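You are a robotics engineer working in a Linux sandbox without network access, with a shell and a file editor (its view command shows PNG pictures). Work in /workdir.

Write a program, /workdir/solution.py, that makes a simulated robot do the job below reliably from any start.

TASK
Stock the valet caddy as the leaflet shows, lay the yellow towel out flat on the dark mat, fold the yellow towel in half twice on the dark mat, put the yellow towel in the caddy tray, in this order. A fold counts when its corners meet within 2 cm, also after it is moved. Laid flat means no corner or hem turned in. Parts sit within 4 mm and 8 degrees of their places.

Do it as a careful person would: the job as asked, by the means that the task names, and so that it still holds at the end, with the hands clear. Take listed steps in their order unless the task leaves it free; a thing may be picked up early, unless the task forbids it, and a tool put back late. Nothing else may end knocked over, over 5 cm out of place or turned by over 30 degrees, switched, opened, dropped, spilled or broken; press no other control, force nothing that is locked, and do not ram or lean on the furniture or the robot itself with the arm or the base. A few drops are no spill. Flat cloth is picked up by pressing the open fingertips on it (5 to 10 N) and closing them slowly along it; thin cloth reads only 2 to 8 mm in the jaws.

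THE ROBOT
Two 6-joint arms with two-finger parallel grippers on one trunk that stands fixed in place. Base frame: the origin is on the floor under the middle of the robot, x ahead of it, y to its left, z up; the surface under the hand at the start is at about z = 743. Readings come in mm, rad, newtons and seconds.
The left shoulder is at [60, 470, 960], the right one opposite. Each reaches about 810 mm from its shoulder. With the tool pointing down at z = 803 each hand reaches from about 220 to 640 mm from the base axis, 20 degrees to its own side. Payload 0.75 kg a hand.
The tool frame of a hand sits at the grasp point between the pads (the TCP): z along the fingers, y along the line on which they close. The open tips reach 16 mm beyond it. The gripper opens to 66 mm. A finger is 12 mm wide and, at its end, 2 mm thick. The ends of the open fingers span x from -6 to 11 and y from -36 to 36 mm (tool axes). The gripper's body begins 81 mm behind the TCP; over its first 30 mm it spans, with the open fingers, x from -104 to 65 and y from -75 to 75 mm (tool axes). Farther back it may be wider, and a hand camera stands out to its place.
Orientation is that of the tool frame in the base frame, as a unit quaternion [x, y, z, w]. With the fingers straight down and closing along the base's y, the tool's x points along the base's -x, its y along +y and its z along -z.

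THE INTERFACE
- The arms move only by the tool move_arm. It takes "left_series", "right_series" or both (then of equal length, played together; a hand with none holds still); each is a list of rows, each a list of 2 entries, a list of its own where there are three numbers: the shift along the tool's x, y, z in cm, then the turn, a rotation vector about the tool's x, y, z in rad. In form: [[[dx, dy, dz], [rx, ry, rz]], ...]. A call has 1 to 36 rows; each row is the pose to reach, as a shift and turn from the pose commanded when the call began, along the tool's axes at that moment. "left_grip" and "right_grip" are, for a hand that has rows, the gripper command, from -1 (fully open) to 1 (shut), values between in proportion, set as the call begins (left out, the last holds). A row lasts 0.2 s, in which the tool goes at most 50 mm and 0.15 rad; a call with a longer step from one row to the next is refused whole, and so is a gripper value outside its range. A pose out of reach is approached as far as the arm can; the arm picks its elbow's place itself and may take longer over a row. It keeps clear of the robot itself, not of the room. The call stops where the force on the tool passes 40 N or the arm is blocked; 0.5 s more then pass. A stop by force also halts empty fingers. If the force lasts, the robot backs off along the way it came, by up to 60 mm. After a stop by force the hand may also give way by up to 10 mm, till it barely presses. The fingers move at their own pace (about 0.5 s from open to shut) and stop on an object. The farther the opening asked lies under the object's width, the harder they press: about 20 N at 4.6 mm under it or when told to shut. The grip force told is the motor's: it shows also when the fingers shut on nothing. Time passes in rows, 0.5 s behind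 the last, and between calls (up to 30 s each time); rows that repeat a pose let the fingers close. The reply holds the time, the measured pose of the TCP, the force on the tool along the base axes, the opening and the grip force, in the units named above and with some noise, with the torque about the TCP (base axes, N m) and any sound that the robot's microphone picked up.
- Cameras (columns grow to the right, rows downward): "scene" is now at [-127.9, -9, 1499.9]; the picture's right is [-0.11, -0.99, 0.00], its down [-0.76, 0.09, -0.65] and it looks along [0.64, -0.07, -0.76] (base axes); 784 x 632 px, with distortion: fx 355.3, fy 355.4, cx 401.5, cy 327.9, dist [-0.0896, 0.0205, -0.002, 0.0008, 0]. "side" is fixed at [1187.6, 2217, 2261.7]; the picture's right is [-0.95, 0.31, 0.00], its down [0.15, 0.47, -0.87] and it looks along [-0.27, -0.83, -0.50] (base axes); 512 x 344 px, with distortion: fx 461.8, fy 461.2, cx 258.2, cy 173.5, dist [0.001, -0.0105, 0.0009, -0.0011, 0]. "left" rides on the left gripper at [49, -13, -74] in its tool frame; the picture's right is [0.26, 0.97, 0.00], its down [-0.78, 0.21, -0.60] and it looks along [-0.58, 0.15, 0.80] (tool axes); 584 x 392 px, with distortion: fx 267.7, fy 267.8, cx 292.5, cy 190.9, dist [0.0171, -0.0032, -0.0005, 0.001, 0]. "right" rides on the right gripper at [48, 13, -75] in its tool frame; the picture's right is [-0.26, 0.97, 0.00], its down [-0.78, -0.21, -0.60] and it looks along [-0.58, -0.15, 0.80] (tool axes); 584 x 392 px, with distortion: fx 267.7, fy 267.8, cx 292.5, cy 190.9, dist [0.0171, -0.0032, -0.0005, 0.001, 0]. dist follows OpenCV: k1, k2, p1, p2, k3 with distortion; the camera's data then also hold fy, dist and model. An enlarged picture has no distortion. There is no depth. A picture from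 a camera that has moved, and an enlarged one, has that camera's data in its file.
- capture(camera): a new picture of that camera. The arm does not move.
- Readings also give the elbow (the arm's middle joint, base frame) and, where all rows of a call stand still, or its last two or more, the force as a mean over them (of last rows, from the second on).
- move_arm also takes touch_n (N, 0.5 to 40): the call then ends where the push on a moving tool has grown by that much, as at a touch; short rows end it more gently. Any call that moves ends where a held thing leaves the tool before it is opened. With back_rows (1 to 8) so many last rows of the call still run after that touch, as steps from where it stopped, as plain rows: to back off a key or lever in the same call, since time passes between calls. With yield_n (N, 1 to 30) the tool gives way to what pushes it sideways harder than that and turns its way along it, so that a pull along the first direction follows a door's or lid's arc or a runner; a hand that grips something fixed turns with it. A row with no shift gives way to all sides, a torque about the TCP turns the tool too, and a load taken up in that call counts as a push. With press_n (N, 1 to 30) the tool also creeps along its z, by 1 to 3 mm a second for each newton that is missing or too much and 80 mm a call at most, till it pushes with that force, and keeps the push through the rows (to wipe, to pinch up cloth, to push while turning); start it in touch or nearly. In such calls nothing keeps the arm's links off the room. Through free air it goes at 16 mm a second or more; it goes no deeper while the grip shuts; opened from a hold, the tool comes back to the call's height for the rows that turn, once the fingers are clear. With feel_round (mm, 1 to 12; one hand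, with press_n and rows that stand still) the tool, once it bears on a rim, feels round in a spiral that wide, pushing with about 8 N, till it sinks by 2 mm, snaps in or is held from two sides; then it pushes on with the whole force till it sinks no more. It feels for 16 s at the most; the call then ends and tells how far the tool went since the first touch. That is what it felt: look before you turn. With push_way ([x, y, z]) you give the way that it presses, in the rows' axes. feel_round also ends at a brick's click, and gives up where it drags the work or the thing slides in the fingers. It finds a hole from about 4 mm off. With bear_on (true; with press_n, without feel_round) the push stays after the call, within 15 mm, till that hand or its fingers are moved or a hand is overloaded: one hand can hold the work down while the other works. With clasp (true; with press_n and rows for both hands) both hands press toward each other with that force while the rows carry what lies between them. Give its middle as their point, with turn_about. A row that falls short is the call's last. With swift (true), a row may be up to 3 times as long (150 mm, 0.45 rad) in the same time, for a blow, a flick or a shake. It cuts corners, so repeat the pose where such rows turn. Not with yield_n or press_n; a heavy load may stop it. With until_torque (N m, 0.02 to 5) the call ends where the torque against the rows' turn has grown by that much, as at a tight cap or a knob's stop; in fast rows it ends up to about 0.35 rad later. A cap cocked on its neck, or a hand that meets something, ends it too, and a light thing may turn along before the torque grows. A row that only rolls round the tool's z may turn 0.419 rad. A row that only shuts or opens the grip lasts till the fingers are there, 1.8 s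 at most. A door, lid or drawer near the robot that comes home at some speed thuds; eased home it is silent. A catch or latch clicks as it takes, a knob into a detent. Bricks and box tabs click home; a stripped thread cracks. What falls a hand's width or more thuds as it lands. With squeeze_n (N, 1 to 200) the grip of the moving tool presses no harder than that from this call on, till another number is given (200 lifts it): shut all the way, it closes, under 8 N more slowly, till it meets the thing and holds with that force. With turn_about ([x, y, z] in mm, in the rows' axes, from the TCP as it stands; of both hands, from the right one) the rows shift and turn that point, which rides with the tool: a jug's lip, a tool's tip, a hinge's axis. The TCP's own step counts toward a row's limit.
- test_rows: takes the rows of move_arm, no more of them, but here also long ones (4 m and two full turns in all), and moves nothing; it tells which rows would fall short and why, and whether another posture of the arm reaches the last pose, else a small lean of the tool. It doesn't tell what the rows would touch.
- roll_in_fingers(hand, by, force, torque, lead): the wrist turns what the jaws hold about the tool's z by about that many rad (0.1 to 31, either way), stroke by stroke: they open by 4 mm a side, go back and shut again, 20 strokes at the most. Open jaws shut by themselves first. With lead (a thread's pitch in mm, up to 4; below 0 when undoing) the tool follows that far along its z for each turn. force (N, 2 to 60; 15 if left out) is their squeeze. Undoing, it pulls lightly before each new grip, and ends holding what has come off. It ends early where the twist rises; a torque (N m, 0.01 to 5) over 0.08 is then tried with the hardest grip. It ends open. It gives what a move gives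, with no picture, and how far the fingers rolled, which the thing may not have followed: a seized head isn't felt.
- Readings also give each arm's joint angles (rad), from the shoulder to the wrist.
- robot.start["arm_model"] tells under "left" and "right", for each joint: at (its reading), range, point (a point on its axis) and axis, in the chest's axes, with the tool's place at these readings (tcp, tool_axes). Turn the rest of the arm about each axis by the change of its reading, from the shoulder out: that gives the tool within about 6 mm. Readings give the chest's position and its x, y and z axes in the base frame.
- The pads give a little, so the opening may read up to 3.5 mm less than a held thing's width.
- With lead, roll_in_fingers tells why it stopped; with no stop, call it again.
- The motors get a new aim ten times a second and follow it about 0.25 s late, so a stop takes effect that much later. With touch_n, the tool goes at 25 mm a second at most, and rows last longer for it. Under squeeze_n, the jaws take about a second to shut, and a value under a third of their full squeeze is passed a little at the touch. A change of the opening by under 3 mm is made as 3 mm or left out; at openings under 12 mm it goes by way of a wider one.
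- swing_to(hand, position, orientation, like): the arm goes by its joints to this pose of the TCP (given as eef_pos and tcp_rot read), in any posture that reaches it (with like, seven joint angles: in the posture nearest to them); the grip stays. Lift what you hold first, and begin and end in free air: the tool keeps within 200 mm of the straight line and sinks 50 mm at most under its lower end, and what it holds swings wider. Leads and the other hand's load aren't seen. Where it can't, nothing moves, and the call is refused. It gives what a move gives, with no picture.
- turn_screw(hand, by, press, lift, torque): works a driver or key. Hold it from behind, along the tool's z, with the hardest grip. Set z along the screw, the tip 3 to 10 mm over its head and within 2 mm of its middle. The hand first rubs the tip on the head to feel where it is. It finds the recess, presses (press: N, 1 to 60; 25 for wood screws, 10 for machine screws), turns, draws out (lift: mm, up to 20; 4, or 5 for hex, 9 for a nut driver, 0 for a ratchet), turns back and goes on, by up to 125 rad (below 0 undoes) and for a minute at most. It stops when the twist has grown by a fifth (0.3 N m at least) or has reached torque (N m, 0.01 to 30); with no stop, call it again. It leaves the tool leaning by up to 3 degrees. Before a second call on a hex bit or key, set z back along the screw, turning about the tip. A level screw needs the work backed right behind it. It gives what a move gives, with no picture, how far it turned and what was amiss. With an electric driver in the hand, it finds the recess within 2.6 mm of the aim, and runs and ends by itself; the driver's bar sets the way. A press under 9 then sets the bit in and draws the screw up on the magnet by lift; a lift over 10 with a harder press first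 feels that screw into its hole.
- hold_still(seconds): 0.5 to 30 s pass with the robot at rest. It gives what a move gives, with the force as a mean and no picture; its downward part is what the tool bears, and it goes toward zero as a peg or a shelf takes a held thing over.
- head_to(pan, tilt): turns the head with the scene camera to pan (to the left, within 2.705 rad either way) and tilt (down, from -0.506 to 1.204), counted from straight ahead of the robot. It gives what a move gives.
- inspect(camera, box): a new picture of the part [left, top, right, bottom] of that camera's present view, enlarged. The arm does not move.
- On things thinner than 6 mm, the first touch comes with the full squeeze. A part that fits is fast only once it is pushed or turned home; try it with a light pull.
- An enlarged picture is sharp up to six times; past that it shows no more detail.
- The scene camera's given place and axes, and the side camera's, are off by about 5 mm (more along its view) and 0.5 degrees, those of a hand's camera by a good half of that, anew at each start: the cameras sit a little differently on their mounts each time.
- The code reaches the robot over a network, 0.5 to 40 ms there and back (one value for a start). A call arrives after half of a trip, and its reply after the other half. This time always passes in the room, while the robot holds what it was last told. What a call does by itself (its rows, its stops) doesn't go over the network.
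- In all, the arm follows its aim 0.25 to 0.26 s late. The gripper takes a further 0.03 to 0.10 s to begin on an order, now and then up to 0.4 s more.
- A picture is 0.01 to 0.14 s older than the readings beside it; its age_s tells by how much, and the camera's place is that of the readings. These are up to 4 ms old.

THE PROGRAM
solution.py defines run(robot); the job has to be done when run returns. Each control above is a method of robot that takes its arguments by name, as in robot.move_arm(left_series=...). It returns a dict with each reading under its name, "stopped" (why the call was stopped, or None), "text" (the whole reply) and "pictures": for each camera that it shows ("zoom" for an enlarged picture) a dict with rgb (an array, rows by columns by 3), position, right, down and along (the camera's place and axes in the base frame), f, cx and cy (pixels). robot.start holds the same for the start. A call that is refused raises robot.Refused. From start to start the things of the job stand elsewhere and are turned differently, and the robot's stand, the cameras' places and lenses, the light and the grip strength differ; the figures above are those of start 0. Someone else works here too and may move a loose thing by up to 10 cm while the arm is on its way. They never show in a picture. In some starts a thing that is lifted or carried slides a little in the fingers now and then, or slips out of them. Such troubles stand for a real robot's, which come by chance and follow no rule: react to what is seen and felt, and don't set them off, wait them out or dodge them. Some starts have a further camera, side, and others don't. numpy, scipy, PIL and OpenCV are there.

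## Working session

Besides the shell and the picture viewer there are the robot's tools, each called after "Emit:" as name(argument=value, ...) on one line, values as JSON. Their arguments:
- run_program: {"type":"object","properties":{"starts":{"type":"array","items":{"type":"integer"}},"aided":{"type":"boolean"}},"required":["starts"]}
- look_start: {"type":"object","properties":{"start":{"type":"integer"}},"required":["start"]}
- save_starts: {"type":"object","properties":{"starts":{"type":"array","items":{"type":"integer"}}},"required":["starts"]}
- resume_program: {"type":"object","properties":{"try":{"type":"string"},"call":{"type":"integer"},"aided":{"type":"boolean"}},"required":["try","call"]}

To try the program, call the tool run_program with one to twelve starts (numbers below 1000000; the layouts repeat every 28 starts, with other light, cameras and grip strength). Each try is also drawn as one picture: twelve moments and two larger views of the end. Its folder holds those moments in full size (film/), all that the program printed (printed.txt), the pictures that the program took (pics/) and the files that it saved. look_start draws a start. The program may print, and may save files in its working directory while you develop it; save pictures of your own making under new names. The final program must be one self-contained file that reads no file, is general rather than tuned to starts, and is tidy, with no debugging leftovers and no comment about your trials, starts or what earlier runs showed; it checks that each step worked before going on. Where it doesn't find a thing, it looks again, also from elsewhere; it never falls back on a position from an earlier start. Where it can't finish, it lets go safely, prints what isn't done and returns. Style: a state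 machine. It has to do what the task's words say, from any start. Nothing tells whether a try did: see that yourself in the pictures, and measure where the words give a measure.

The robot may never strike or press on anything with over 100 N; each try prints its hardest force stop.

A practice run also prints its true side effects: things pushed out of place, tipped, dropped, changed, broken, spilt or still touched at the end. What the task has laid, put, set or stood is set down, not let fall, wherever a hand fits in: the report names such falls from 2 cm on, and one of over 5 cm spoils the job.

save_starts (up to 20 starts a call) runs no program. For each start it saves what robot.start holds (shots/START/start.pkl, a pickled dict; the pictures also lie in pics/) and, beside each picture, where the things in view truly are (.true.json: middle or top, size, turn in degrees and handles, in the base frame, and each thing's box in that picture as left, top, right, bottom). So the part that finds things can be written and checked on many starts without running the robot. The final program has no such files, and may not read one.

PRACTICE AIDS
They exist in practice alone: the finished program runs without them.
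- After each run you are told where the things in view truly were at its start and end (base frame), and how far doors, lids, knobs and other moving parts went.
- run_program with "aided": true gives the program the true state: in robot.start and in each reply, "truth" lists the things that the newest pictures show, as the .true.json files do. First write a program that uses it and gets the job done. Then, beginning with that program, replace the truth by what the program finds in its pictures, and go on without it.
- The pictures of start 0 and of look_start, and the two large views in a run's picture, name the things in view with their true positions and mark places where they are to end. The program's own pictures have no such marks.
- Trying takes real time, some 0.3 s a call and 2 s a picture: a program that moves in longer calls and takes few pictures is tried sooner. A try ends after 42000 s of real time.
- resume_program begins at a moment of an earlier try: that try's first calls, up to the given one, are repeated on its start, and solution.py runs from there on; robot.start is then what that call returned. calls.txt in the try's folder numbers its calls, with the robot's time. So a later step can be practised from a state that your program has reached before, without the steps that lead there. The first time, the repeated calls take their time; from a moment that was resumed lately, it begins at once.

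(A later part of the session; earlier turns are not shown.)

Emit:
run_program(starts=[505,507,508,509,511,517,519,521,523,525,530,531], aided=true)

```text
start 505: the program ran to its end; ended at 1366 s after 788 calls; force stops 0; side effects: none; picture: runs/148_start505/film.png
truly, at the start (base frame, mm): valet caddy middle [439.0, -522.0, 760.0], turned 40.0 degrees; glass cleaner bottle middle [367.0, 435.0, 800.0], turned 121.0 degrees; wax bottle middle [318.0, 204.0, 800.0], turned -105.0 degrees; wheel cleaner bottle middle [328.0, 309.0, 800.0], turned -101.0 degrees; touch-up paint stick middle [248.0, 214.0, 782.0], turned -25.0 degrees; lacquer stick middle [327.0, 373.0, 782.0], turned 0.0 degrees; door seal stick middle [234.0, 355.0, 782.0], turned 169.0 degrees; lock oil stick middle [272.0, 308.0, 782.0], turned 165.0 degrees; yellow towel middle [555.0, 270.0, 762.0], its own corners [[553.0, 299.0, 741.0], [642.0, 264.0, 749.0], [637.0, 253.0, 774.0], [411.0, 285.0, 743.0]], 24% lying open; dark mat top [435.0, -60.0, 743.0], turned -90.0 degrees; caddy tray top [477.0, -567.0, 744.0], turned 40.0 degrees
truly, at the end (base frame, mm): valet caddy middle [439.0, -522.0, 760.0], turned 40.0 degrees; glass cleaner bottle middle [305.0, -467.0, 808.0], turned -13.0 degrees; wax bottle middle [359.0, -425.0, 808.0], turned -78.0 degrees; wheel cleaner bottle middle [409.0, -380.0, 808.0], turned 61.0 degrees; touch-up paint stick middle [336.0, -518.0, 790.0], turned 50.0 degrees; lacquer stick middle [375.0, -486.0, 790.0], turned -152.0 degrees; door seal stick middle [415.0, -453.0, 790.0], turned 177.0 degrees; lock oil stick middle [455.0, -420.0, 790.0], turned -96.0 degrees; yellow towel middle [438.0, 13.0, 745.0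], its own corners [[268.0, -127.0, 744.0], [585.0, -137.0, 744.0], [603.0, 111.0, 760.0], [293.0, 138.0, 753.0]], 89% lying open; dark mat top [435.0, -60.0, 743.0], turned -90.0 degrees; caddy tray top [477.0, -567.0, 744.0], turned 40.0 degrees

start 507: the program ran to its end; ended at 962 s after 677 calls; force stops 0; side effects: none; picture: runs/148_start507/film.png
truly, at the start (base frame, mm): valet caddy middle [388.0, -419.0, 760.0], turned -96.0 degrees; glass cleaner bottle middle [223.0, 265.0, 800.0], turned 141.0 degrees; wax bottle middle [310.0, 257.0, 800.0], turned -130.0 degrees; wheel cleaner bottle middle [218.0, 481.0, 800.0], turned -55.0 degrees; touch-up paint stick middle [288.0, 331.0, 782.0], turned -143.0 degrees; lacquer stick middle [192.0, 346.0, 782.0], turned 170.0 degrees; door seal stick middle [320.0, 520.0, 782.0], turned -83.0 degrees; lock oil stick middle [383.0, 431.0, 782.0], turned 105.0 degrees; yellow towel middle [491.0, 307.0, 760.0], its own corners [[504.0, 342.0, 741.0], [582.0, 278.0, 774.0], [580.0, 320.0, 769.0], [343.0, 269.0, 742.0]], 28% lying open; dark mat top [385.0, -10.0, 743.0], turned -90.0 degrees; caddy tray top [329.0, -413.0, 744.0], turned -96.0 degrees
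truly, at the end (base frame, mm): valet caddy middle [388.0, -419.0, 760.0], turned -96.0 degrees; glass cleaner bottle middle [522.0, -363.0, 808.0], turned -40.0 degrees; wax bottle middle [513.0, -432.0, 808.0], turned 163.0 degrees; wheel cleaner bottle middle [507.0, -498.0, 808.0], turned -130.0 degrees; touch-up paint stick middle [463.0, -350.0, 790.0], turned 108.0 degrees; lacquer stick middle [458.0, -400.0, 790.0], turned -114.0 degrees; door seal stick middle [454.0, -452.0, 790.0], turned 136.0 degrees; lock oil stick middle [448.0, -503.0, 790.0], turned -18.0 degrees; yellow towel middle [436.0, -103.0, 747.0], its own corners [[292.0, -178.0, 751.0], [589.0, -169.0, 744.0], [596.0, -166.0, 744.0], [292.0, -177.0, 754.0]], 48% lying open; dark mat top [385.0, -10.0, 743.0], turned -90.0 degrees; caddy tray top [329.0, -413.0, 744.0], turned -96.0 degrees; valet leaflet middle [777.0, -117.0, 873.0], turned -90.0 degrees
FOLD_AGAIN: the fingers did not catch the towel's end

start 508: the program ran to its end; ended at 1354 s after 846 calls; force stops 0; side effects: none; picture: runs/148_start508/film.png
truly, at the start (base frame, mm): valet caddy middle [420.0, -564.0, 760.0], turned -47.0 degrees; glass cleaner bottle middle [329.0, 307.0, 800.0], turned -85.0 degrees; wax bottle middle [303.0, 135.0, 800.0], turned -50.0 degrees; wheel cleaner bottle middle [309.0, 224.0, 800.0], turned -102.0 degrees; touch-up paint stick middle [435.0, 355.0, 782.0], turned 176.0 degrees; lacquer stick middle [310.0, 398.0, 782.0], turned 10.0 degrees; door seal stick middle [240.0, 232.0, 782.0], turned -13.0 degrees; lock oil stick middle [396.0, 410.0, 782.0], turned -148.0 degrees; yellow towel middle [501.0, 238.0, 758.0], its own corners [[481.0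, 268.0, 742.0], [577.0, 173.0, 762.0], [555.0, 165.0, 769.0], [373.0, 314.0, 741.0]], 31% lying open; dark mat top [435.0, -110.0, 743.0], turned -90.0 degrees; caddy tray top [377.0, -605.0, 744.0], turned -47.0 degrees
truly, at the end (base frame, mm): valet caddy middle [420.0, -564.0, 760.0], turned -47.0 degrees; glass cleaner bottle middle [465.0, -427.0, 808.0], turned 157.0 degrees; wax bottle middle [513.0, -477.0, 808.0], turned 139.0 degrees; wheel cleaner bottle middle [559.0, -527.0, 808.0], turned -162.0 degrees; touch-up paint stick middle [417.0, -462.0, 790.0], turned 104.0 degrees; lacquer stick middle [452.0, -498.0, 790.0], turned -61.0 degrees; door seal stick middle [488.0, -536.0, 790.0], turned -16.0 degrees; lock oil stick middle [522.0, -574.0, 790.0], turned 179.0 degrees; yellow towel middle [374.0, -622.0, 752.0], its own corners [[292.0, -631.0, 757.0], [274.0, -626.0, 745.0], [271.0, -627.0, 745.0], [279.0, -631.0, 755.0]], 26% lying open; dark mat top [435.0, -110.0, 743.0], turned -90.0 degrees; caddy tray top [377.0, -605.0, 744.0], turned -47.0 degrees
CHECK_TRAY: the towel's edges are not to be seen

start 509: the program ran to its end; ended at 919 s after 560 calls; force stops 1, the hardest at 40 N; side effects: none; picture: runs/148_start509/film.png
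truly, at the start (base frame, mm): valet caddy middle [531.0, -583.0, 760.0], turned -31.0 degrees; glass cleaner bottle middle [467.0, 308.0, 800.0], turned -119.0 degrees; wax bottle middle [324.0, 342.0, 800.0], turned -11.0 degrees; wheel cleaner bottle middle [360.0, 181.0, 800.0], turned 109.0 degrees; touch-up paint stick middle [394.0, 265.0, 782.0], turned -8.0 degrees; lacquer stick middle [330.0, 115.0, 782.0], turned 87.0 degrees; door seal stick middle [343.0, 266.0, 782.0], turned 169.0 degrees; lock oil stick middle [389.0, 118.0, 782.0], turned 159.0 degrees; yellow towel middle [602.0, 248.0, 759.0], its own corners [[578.0, 275.0, 741.0], [691.0, 199.0, 759.0], [647.0, 211.0, 779.0], [491.0, 319.0, 748.0]], 28% lying open; dark mat top [485.0, -160.0, 743.0], turned -90.0 degrees; caddy tray top [501.0, -634.0, 744.0], turned -31.0 degrees
truly, at the end (base frame, mm): valet caddy middle [531.0, -583.0, 760.0], turned -31.0 degrees; glass cleaner bottle middle [537.0, -439.0, 808.0], turned 127.0 degrees; wax bottle middle [595.0, -473.0, 808.0], turned -109.0 degrees; wheel cleaner bottle middle [654.0, -508.0, 808.0], turned 166.0 degrees; touch-up paint stick middle [499.0, -485.0, 790.0], turned -86.0 degrees; lacquer stick middle [544.0, -510.0, 790.0], turned 48.0 degrees; door seal stick middle [588.0, -537.0, 790.0], turned 119.0 degrees; lock oil stick middle [631.0, -563.0, 790.0], turned 139.0 degrees; yellow towel middle [377.0, -140.0, 752.0], its own corners [[327.0, -202.0, 756.0], [556.0, -234.0, 744.0], [307.0, -265.0, 744.0], [307.0, 5.0, 782.0]], 40% lying open; dark mat top [485.0, -160.0, 743.0], turned -90.0 degrees; caddy tray top [501.0, -634.0, 744.0], turned -31.0 degrees
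DOUBLE: the towel is not held by a corner
DRAW_OUT: the fingers did not catch the towel
DOUBLE: the towel is not where it was laid
DOUBLE: the towel is not held by a corner

start 511: the program ran to its end; ended at 1047 s after 677 calls; force stops 0; side effects: none; picture: runs/148_start511/film.png
truly, at the start (base frame, mm): valet caddy middle [491.0, -479.0, 760.0], turned -83.0 degrees; glass cleaner bottle middle [484.0, 398.0, 800.0], turned 154.0 degrees; wax bottle middle [370.0, 147.0, 800.0], turned -99.0 degrees; wheel cleaner bottle middle [388.0, 262.0, 800.0], turned -90.0 degrees; touch-up paint stick middle [312.0, 276.0, 782.0], turned -94.0 degrees; lacquer stick middle [289.0, 210.0, 782.0], turned -128.0 degrees; door seal stick middle [415.0, 381.0, 782.0], turned 9.0 degrees; lock oil stick middle [308.0, 348.0, 782.0], turned 55.0 degrees; yellow towel middle [589.0, 223.0, 756.0], its own corners [[570.0, 248.0, 741.0], [676.0, 176.0, 758.0], [661.0, 144.0, 747.0], [441.0, 284.0, 741.0]], 34% lying open; dark mat top [485.0, -110.0, 743.0], turned -90.0 degrees; caddy tray top [432.0, -486.0, 744.0], turned -83.0 degrees
truly, at the end (base frame, mm): valet caddy middle [491.0, -479.0, 760.0], turned -83.0 degrees; glass cleaner bottle middle [608.0, -396.0, 808.0], turned -12.0 degrees; wax bottle middle [616.0, -463.0, 808.0], turned -176.0 degrees; wheel cleaner bottle middle [625.0, -532.0, 808.0], turned -113.0 degrees; touch-up paint stick middle [549.0, -395.0, 790.0], turned 159.0 degrees; lacquer stick middle [556.0, -446.0, 790.0], turned -179.0 degrees; door seal stick middle [561.0, -496.0, 790.0], turned -126.0 degrees; lock oil stick middle [568.0, -548.0, 790.0], turned -29.0 degrees; yellow towel middle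 [426.0, -484.0, 749.0], its own corners [[341.0, -428.0, 751.0], [342.0, -425.0, 745.0], [330.0, -426.0, 745.0], [343.0, -417.0, 748.0]], 26% lying open; dark mat top [485.0, -110.0, 743.0], turned -90.0 degrees; caddy tray top [432.0, -487.0, 744.0], turned -83.0 degrees

start 517: the program ran to its end; ended at 1098 s after 728 calls; force stops 0; side effects: none; picture: runs/148_start517/film.png
truly, at the start (base frame, mm): valet caddy middle [350.0, -482.0, 760.0], turned 6.0 degrees; glass cleaner bottle middle [272.0, 342.0, 800.0], turned -94.0 degrees; wax bottle middle [360.0, 210.0, 800.0], turned 155.0 degrees; wheel cleaner bottle middle [410.0, 448.0, 800.0], turned 47.0 degrees; touch-up paint stick middle [240.0, 403.0, 782.0], turned 166.0 degrees; lacquer stick middle [335.0, 344.0, 782.0], turned -30.0 degrees; door seal stick middle [299.0, 216.0, 782.0], turned 44.0 degrees; lock oil stick middle [335.0, 411.0, 782.0], turned 80.0 degrees; yellow towel middle [571.0, 299.0, 755.0], its own corners [[570.0, 306.0, 741.0], [650.0, 271.0, 741.0], [536.0, 232.0, 763.0], [431.0, 387.0, 741.0]], 31% lying open; dark mat top [435.0, -60.0, 743.0], turned -90.0 degrees; caddy tray top [356.0, -541.0, 744.0], turned 6.0 degrees
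truly, at the end (base frame, mm): valet caddy middle [350.0, -482.0, 760.0], turned 6.0 degrees; glass cleaner bottle middle [268.0, -364.0, 808.0], turned -177.0 degrees; wax bottle middle [335.0, -356.0, 808.0], turned 85.0 degrees; wheel cleaner bottle middle [405.0, -349.0, 808.0], turned 86.0 degrees; touch-up paint stick middle [266.0, -423.0, 790.0], turned 176.0 degrees; lacquer stick middle [317.0, -417.0, 790.0], turned -30.0 degrees; door seal stick middle [369.0, -412.0, 790.0], turned 58.0 degrees; lock oil stick middle [418.0, -407.0, 790.0], turned 110.0 degrees; yellow towel middle [353.0, -556.0, 749.0], its own corners [[282.0, -621.0, 754.0], [287.0, -636.0, 745.0], [277.0, -639.0, 745.0], [279.0, -633.0, 755.0]], 26% lying open; dark mat top [435.0, -60.0, 743.0], turned -90.0 degrees; caddy tray top [357.0, -541.0, 744.0], turned 6.0 degrees
CHECK_STOCK: the touch-up paint stick does not stand in its hole

start 519: the program ran to its end; ended at 1487 s after 869 calls; force stops 0; side effects: none; picture: runs/148_start519/film.png
truly, at the start (base frame, mm): valet caddy middle [440.0, -464.0, 760.0], turned 68.0 degrees; glass cleaner bottle middle [493.0, 423.0, 800.0], turned -175.0 degrees; wax bottle middle [258.0, 208.0, 800.0], turned -178.0 degrees; wheel cleaner bottle middle [324.0, 286.0, 800.0], turned -118.0 degrees; touch-up paint stick middle [380.0, 418.0, 782.0], turned 24.0 degrees; lacquer stick middle [352.0, 176.0, 782.0], turned 148.0 degrees; door seal stick middle [249.0, 396.0, 782.0], turned -96.0 degrees; lock oil stick middle [246.0, 268.0, 782.0], turned 90.0 degrees; yellow towel middle [501.0, 288.0, 758.0], its own corners [[481.0, 318.0, 742.0], [577.0, 223.0, 762.0], [555.0, 215.0, 769.0],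 [373.0, 364.0, 741.0]], 31% lying open; dark mat top [435.0, -60.0, 743.0], turned -90.0 degrees; caddy tray top [494.0, -486.0, 744.0], turned 68.0 degrees
truly, at the end (base frame, mm): valet caddy middle [440.0, -464.0, 760.0], turned 68.0 degrees; glass cleaner bottle middle [297.0, -479.0, 808.0], turned 107.0 degrees; wax bottle middle [322.0, -417.0, 808.0], turned 167.0 degrees; wheel cleaner bottle middle [348.0, -353.0, 808.0], turned 60.0 degrees; touch-up paint stick middle [347.0, -508.0, 790.0], turned 19.0 degrees; lacquer stick middle [366.0, -461.0, 790.0], turned -137.0 degrees; door seal stick middle [387.0, -415.0, 790.0], turned -163.0 degrees; lock oil stick middle [404.0, -367.0, 790.0], turned -155.0 degrees; yellow towel middle [414.0, 6.0, 745.0], its own corners [[542.0, 178.0, 741.0], [583.0, -132.0, 749.0], [303.0, -166.0, 749.0], [322.0, 120.0, 755.0]], 86% lying open; dark mat top [435.0, -60.0, 743.0], turned -90.0 degrees; caddy tray top [495.0, -486.0, 744.0], turned 68.0 degrees
HAND_OVER: the lacquer stick is not where it was
STRETCH: the hands would meet

start 521: the program ran to its end; ended at 1336 s after 807 calls; force stops 0; side effects: none; picture: runs/148_start521/film.png
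truly, at the start (base frame, mm): valet caddy middle [453.0, -480.0, 760.0], turned -100.0 degrees; glass cleaner bottle middle [253.0, 433.0, 800.0], turned 38.0 degrees; wax bottle middle [250.0, 359.0, 800.0], turned 89.0 degrees; wheel cleaner bottle middle [430.0, 433.0, 800.0], turned -74.0 degrees; touch-up paint stick middle [369.0, 198.0, 782.0], turned -107.0 degrees; lacquer stick middle [274.0, 184.0, 782.0], turned 33.0 degrees; door seal stick middle [527.0, 176.0, 782.0], turned -173.0 degrees; lock oil stick middle [335.0, 396.0, 782.0], turned -161.0 degrees; yellow towel middle [501.0, 288.0, 758.0], its own corners [[481.0, 318.0, 742.0], [577.0, 223.0, 762.0], [555.0, 215.0, 769.0], [373.0, 364.0, 741.0]], 31% lying open; dark mat top [435.0, -60.0, 743.0], turned -90.0 degrees; caddy tray top [395.0, -471.0, 744.0], turned -100.0 degrees; valet leaflet middle [759.0, -156.0, 873.0], turned -95.0 degrees
truly, at the end (base frame, mm): valet caddy middle [453.0, -480.0, 760.0], turned -100.0 degrees; glass cleaner bottle middle [590.0, -434.0, 808.0], turned -148.0 degrees; wax bottle middle [579.0, -501.0, 808.0], turned -116.0 degrees; wheel cleaner bottle middle [567.0, -568.0, 808.0], turned -146.0 degrees; touch-up paint stick middle [533.0, -417.0, 790.0], turned 115.0 degrees; lacquer stick middle [525.0, -466.0, 790.0], turned -48.0 degrees; door seal stick middle [516.0, -518.0, 790.0], turned 109.0 degrees; lock oil stick middle [508.0, -568.0, 790.0], turned 120.0 degrees; yellow towel middle [435.0, -97.0, 746.0], its own corners [[278.0, -166.0, 744.0], [584.0, -165.0, 744.0], [592.0, -166.0, 753.0], [281.0, -172.0, 750.0]], 49% lying open; dark mat top [435.0, -60.0, 743.0], turned -90.0 degrees; caddy tray top [395.0, -471.0, 744.0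], turned -100.0 degrees
TURN_BACK: the towel is out of reach

start 523: the program ran to its end; ended at 1230 s after 762 calls; force stops 0; side effects: none; picture: runs/148_start523/film.png
truly, at the start (base frame, mm): valet caddy middle [394.0, -407.0, 760.0], turned 88.0 degrees; glass cleaner bottle middle [368.0, 267.0, 800.0], turned -125.0 degrees; wax bottle middle [517.0, 468.0, 800.0], turned -104.0 degrees; wheel cleaner bottle middle [398.0, 511.0, 800.0], turned -166.0 degrees; touch-up paint stick middle [316.0, 440.0, 782.0], turned 60.0 degrees; lacquer stick middle [269.0, 238.0, 782.0], turned -70.0 degrees; door seal stick middle [329.0, 363.0, 782.0], turned -35.0 degrees; lock oil stick middle [248.0, 300.0, 782.0], turned -169.0 degrees; yellow towel middle [554.0, 319.0, 761.0], its own corners [[557.0, 332.0, 741.0], [646.0, 289.0, 757.0], [552.0, 248.0, 761.0], [417.0, 368.0, 741.0]], 29% lying open; dark mat top [435.0, -10.0, 743.0], turned -90.0 degrees; caddy tray top [453.0, -408.0, 744.0], turned 88.0 degrees
truly, at the end (base frame, mm): valet caddy middle [394.0, -407.0, 760.0], turned 88.0 degrees; glass cleaner bottle middle [265.0, -471.0, 808.0], turned -159.0 degrees; wax bottle middle [266.0, -404.0, 808.0], turned 149.0 degrees; wheel cleaner bottle middle [268.0, -336.0, 808.0], turned -2.0 degrees; touch-up paint stick middle [323.0, -480.0, 790.0], turned 71.0 degrees; lacquer stick middle [326.0, -431.0, 790.0], turned -141.0 degrees; door seal stick middle [326.0, -380.0, 790.0], turned -105.0 degrees; lock oil stick middle [328.0, -328.0, 790.0], turned -47.0 degrees; yellow towel middle [465.0, -406.0, 750.0], its own corners [[549.0, -470.0, 749.0], [539.0, -481.0, 745.0], [540.0, -478.0, 746.0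], [545.0, -476.0, 746.0]], 25% lying open; dark mat top [435.0, -10.0, 743.0], turned -90.0 degrees; caddy tray top [453.0, -408.0, 744.0], turned 88.0 degrees

start 525: the program ran to its end; ended at 1035 s after 678 calls; force stops 0; side effects: none; picture: runs/148_start525/film.png
truly, at the start (base frame, mm): valet caddy middle [417.0, -451.0, 760.0], turned -87.0 degrees; glass cleaner bottle middle [297.0, 336.0, 800.0], turned 120.0 degrees; wax bottle middle [251.0, 186.0, 800.0], turned 160.0 degrees; wheel cleaner bottle middle [349.0, 435.0, 800.0], turned -47.0 degrees; touch-up paint stick middle [404.0, 209.0, 782.0], turned -1.0 degrees; lacquer stick middle [247.0, 407.0, 782.0], turned 79.0 degrees; door seal stick middle [330.0, 233.0, 782.0], turned -87.0 degrees; lock oil stick middle [233.0, 247.0, 782.0], turned 165.0 degrees; yellow towel middle [530.0, 267.0, 756.0], its own corners [[511.0, 281.0, 741.0], [601.0, 170.0, 750.0], [586.0, 237.0, 776.0], [396.0, 322.0, 741.0]], 30% lying open; dark mat top [435.0, -60.0, 743.0], turned -90.0 degrees; caddy tray top [358.0, -454.0, 744.0], turned -87.0 degrees
truly, at the end (base frame, mm): valet caddy middle [417.0, -451.0, 760.0], turned -87.0 degrees; glass cleaner bottle middle [540.0, -374.0, 808.0], turned -30.0 degrees; wax bottle middle [544.0, -442.0, 808.0], turned -41.0 degrees; wheel cleaner bottle middle [547.0, -511.0, 808.0], turned -104.0 degrees; touch-up paint stick middle [480.0, -370.0, 790.0], turned -91.0 degrees; lacquer stick middle [483.0, -421.0, 790.0], turned 64.0 degrees; door seal stick middle [486.0, -472.0, 790.0], turned -172.0 degrees; lock oil stick middle [490.0, -522.0, 790.0], turned 174.0 degrees; yellow towel middle [358.0, -458.0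, 749.0], its own corners [[298.0, -536.0, 761.0], [302.0, -546.0, 745.0], [296.0, -552.0, 746.0], [305.0, -549.0, 752.0]], 26% lying open; dark mat top [435.0, -60.0, 743.0], turned -90.0 degrees; caddy tray top [358.0, -454.0, 744.0], turned -87.0 degrees

start 530: the program ran to its end; ended at 1019 s after 657 calls; force stops 0; side effects: none; picture: runs/148_start530/film.png
truly, at the start (base frame, mm): valet caddy middle [473.0, -358.0, 760.0], turned 165.0 degrees; glass cleaner bottle middle [329.0, 406.0, 800.0], turned 3.0 degrees; wax bottle middle [313.0, 321.0, 800.0], turned 36.0 degrees; wheel cleaner bottle middle [304.0, 541.0, 800.0], turned 96.0 degrees; touch-up paint stick middle [255.0, 408.0, 782.0], turned -81.0 degrees; lacquer stick middle [251.0, 464.0, 782.0], turned 26.0 degrees; door seal stick middle [321.0, 463.0, 782.0], turned -54.0 degrees; lock oil stick middle [413.0, 531.0, 782.0], turned 33.0 degrees; yellow towel middle [555.0, 375.0, 757.0], its own corners [[531.0, 384.0, 741.0], [648.0, 295.0, 741.0], [616.0, 340.0, 767.0], [416.0, 425.0, 742.0]], 29% lying open; dark mat top [435.0, 40.0, 743.0], turned -90.0 degrees; caddy tray top [489.0, -301.0, 744.0], turned 165.0 degrees
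truly, at the end (base frame, mm): valet caddy middle [473.0, -358.0, 760.0], turned 165.0 degrees; glass cleaner bottle middle [506.0, -498.0, 808.0], turned -113.0 degrees; wax bottle middle [439.0, -481.0, 808.0], turned -137.0 degrees; wheel cleaner bottle middle [376.0, -463.0, 808.0], turned -90.0 degrees; touch-up paint stick middle [529.0, -444.0, 790.0], turned 130.0 degrees; lacquer stick middle [480.0, -430.0, 790.0], turned 42.0 degrees; door seal stick middle [431.0, -416.0, 790.0], turned 77.0 degrees; lock oil stick middle [382.0, -405.0, 790.0], turned -167.0 degrees; yellow towel middle [486.0, -299.0, 750.0], its own corners [[433.0, -217.0, 761.0], [441.0, -209.0, 745.0], [434.0, -205.0, 746.0], [431.0, -208.0, 756.0]], 24% lying open; dark mat top [435.0, 40.0, 743.0], turned -90.0 degrees; caddy tray top [489.0, -301.0, 744.0], turned 165.0 degrees

start 531: the program ran to its end; ended at 1388 s after 825 calls; force stops 0; side effects: none; picture: runs/148_start531/film.png
truly, at the start (base frame, mm): valet caddy middle [501.0, -549.0, 760.0], turned 26.0 degrees; glass cleaner bottle middle [344.0, 392.0, 800.0], turned 85.0 degrees; wax bottle middle [251.0, 396.0, 800.0], turned -32.0 degrees; wheel cleaner bottle middle [316.0, 271.0, 800.0], turned -111.0 degrees; touch-up paint stick middle [402.0, 379.0, 782.0], turned 38.0 degrees; lacquer stick middle [308.0, 162.0, 782.0], turned 7.0 degrees; door seal stick middle [389.0, 140.0, 782.0], turned 107.0 degrees; lock oil stick middle [245.0, 214.0, 782.0], turned 172.0 degrees; yellow towel middle [501.0, 238.0, 758.0], its own corners [[481.0, 268.0, 742.0], [577.0, 173.0, 762.0], [555.0, 165.0, 769.0], [373.0, 314.0, 741.0]], 31% lying open; dark mat top [435.0, -110.0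, 743.0], turned -90.0 degrees; caddy tray top [527.0, -602.0, 744.0], turned 26.0 degrees
truly, at the end (base frame, mm): valet caddy middle [501.0, -549.0, 760.0], turned 26.0 degrees; glass cleaner bottle middle [384.0, -465.0, 808.0], turned -26.0 degrees; wax bottle middle [444.0, -436.0, 808.0], turned -134.0 degrees; wheel cleaner bottle middle [506.0, -406.0, 808.0], turned 9.0 degrees; touch-up paint stick middle [402.0, -521.0, 790.0], turned -2.0 degrees; lacquer stick middle [448.0, -498.0, 790.0], turned 44.0 degrees; door seal stick middle [493.0, -477.0, 790.0], turned -66.0 degrees; lock oil stick middle [539.0, -454.0, 790.0], turned -171.0 degrees; yellow towel middle [430.0, -99.0, 746.0], its own corners [[279.0, -168.0, 744.0], [584.0, -167.0, 747.0], [588.0, -162.0, 744.0], [293.0, -148.0, 744.0]], 49% lying open; dark mat top [435.0, -110.0, 743.0], turned -90.0 degrees; caddy tray top [527.0, -602.0, 744.0], turned 26.0 degrees
TURN_BACK: the towel is out of reach
```

```bash
cd /workdir/dev; python3 sq.py 148 | cut -c1-420
```

```text
505 D O 450:78 STRETCH 484:80 STRETCH 514:81 STRETCH 544:81 S 585:81 STRETCH 618:85 STRETCH 650:90 S 691:88 STRETCH 724:88 STRETCH 755:88 STRETCH 788:89 2401r
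507 D O 521:96 STRETCH 551:99 F1 MATCH_ONCE F2 !the towel's end 1775r
508 D O 473:99 STRETCH 502:94 STRETCH 532:95 S 573:96 T 611:99 STRETCH 638:100 F1 MATCH_ONCE F2 MATCH_AGAIN ST C !to be seen 2506r
509 D !by a corner D !catch the towel D !it was laid D !by a corner D O 1761r
511 D O 464:100 F1 MATCH_ONCE F2 MATCH_AGAIN ST C DONE 2042r
517 !in its hole D O 519:99 F1 MATCH_ONCE F2 MATCH_AGAIN ST C DONE 2046r
519 !where it was D O 490:93 STRETCH 524:92 STRETCH 557:86 STRETCH 590:89 STRETCH 620:90 STRETCH 653:92 S 692:90 STRETCH 726:94 T 765:83 STRETCH 794:85 STRETCH !hands would meet 809:85 STRETCH 840:85 STRETCH 869:86 2488r
521 D O 488:93 STRETCH 522:93 STRETCH 553:91 STRETCH 588:93 S 629:91 STRETCH 668:98 T !out of reach 680:98 S 715:98 F1 MATCH_ONCE 2435r
523 D O 456:97 STRETCH 487:97 STRETCH 518:98 STRETCH 553:98 F1 MATCH_ONCE F2 MATCH_AGAIN ST C DONE 2313r
525 D O 464:97 F1 MATCH_ONCE F2 MATCH_AGAIN ST C DONE 2027r
530 D O 453:98 F1 MATCH_ONCE F2 MATCH_AGAIN ST C DONE 2001r
531 D O 469:85 STRETCH 499:88 STRETCH 528:91 STRETCH 556:91 STRETCH 587:92 S 628:93 STRETCH 663:98 T !out of reach 673:98 S 714:97 T 752:100 F1 MATCH_ONCE 2543r
```

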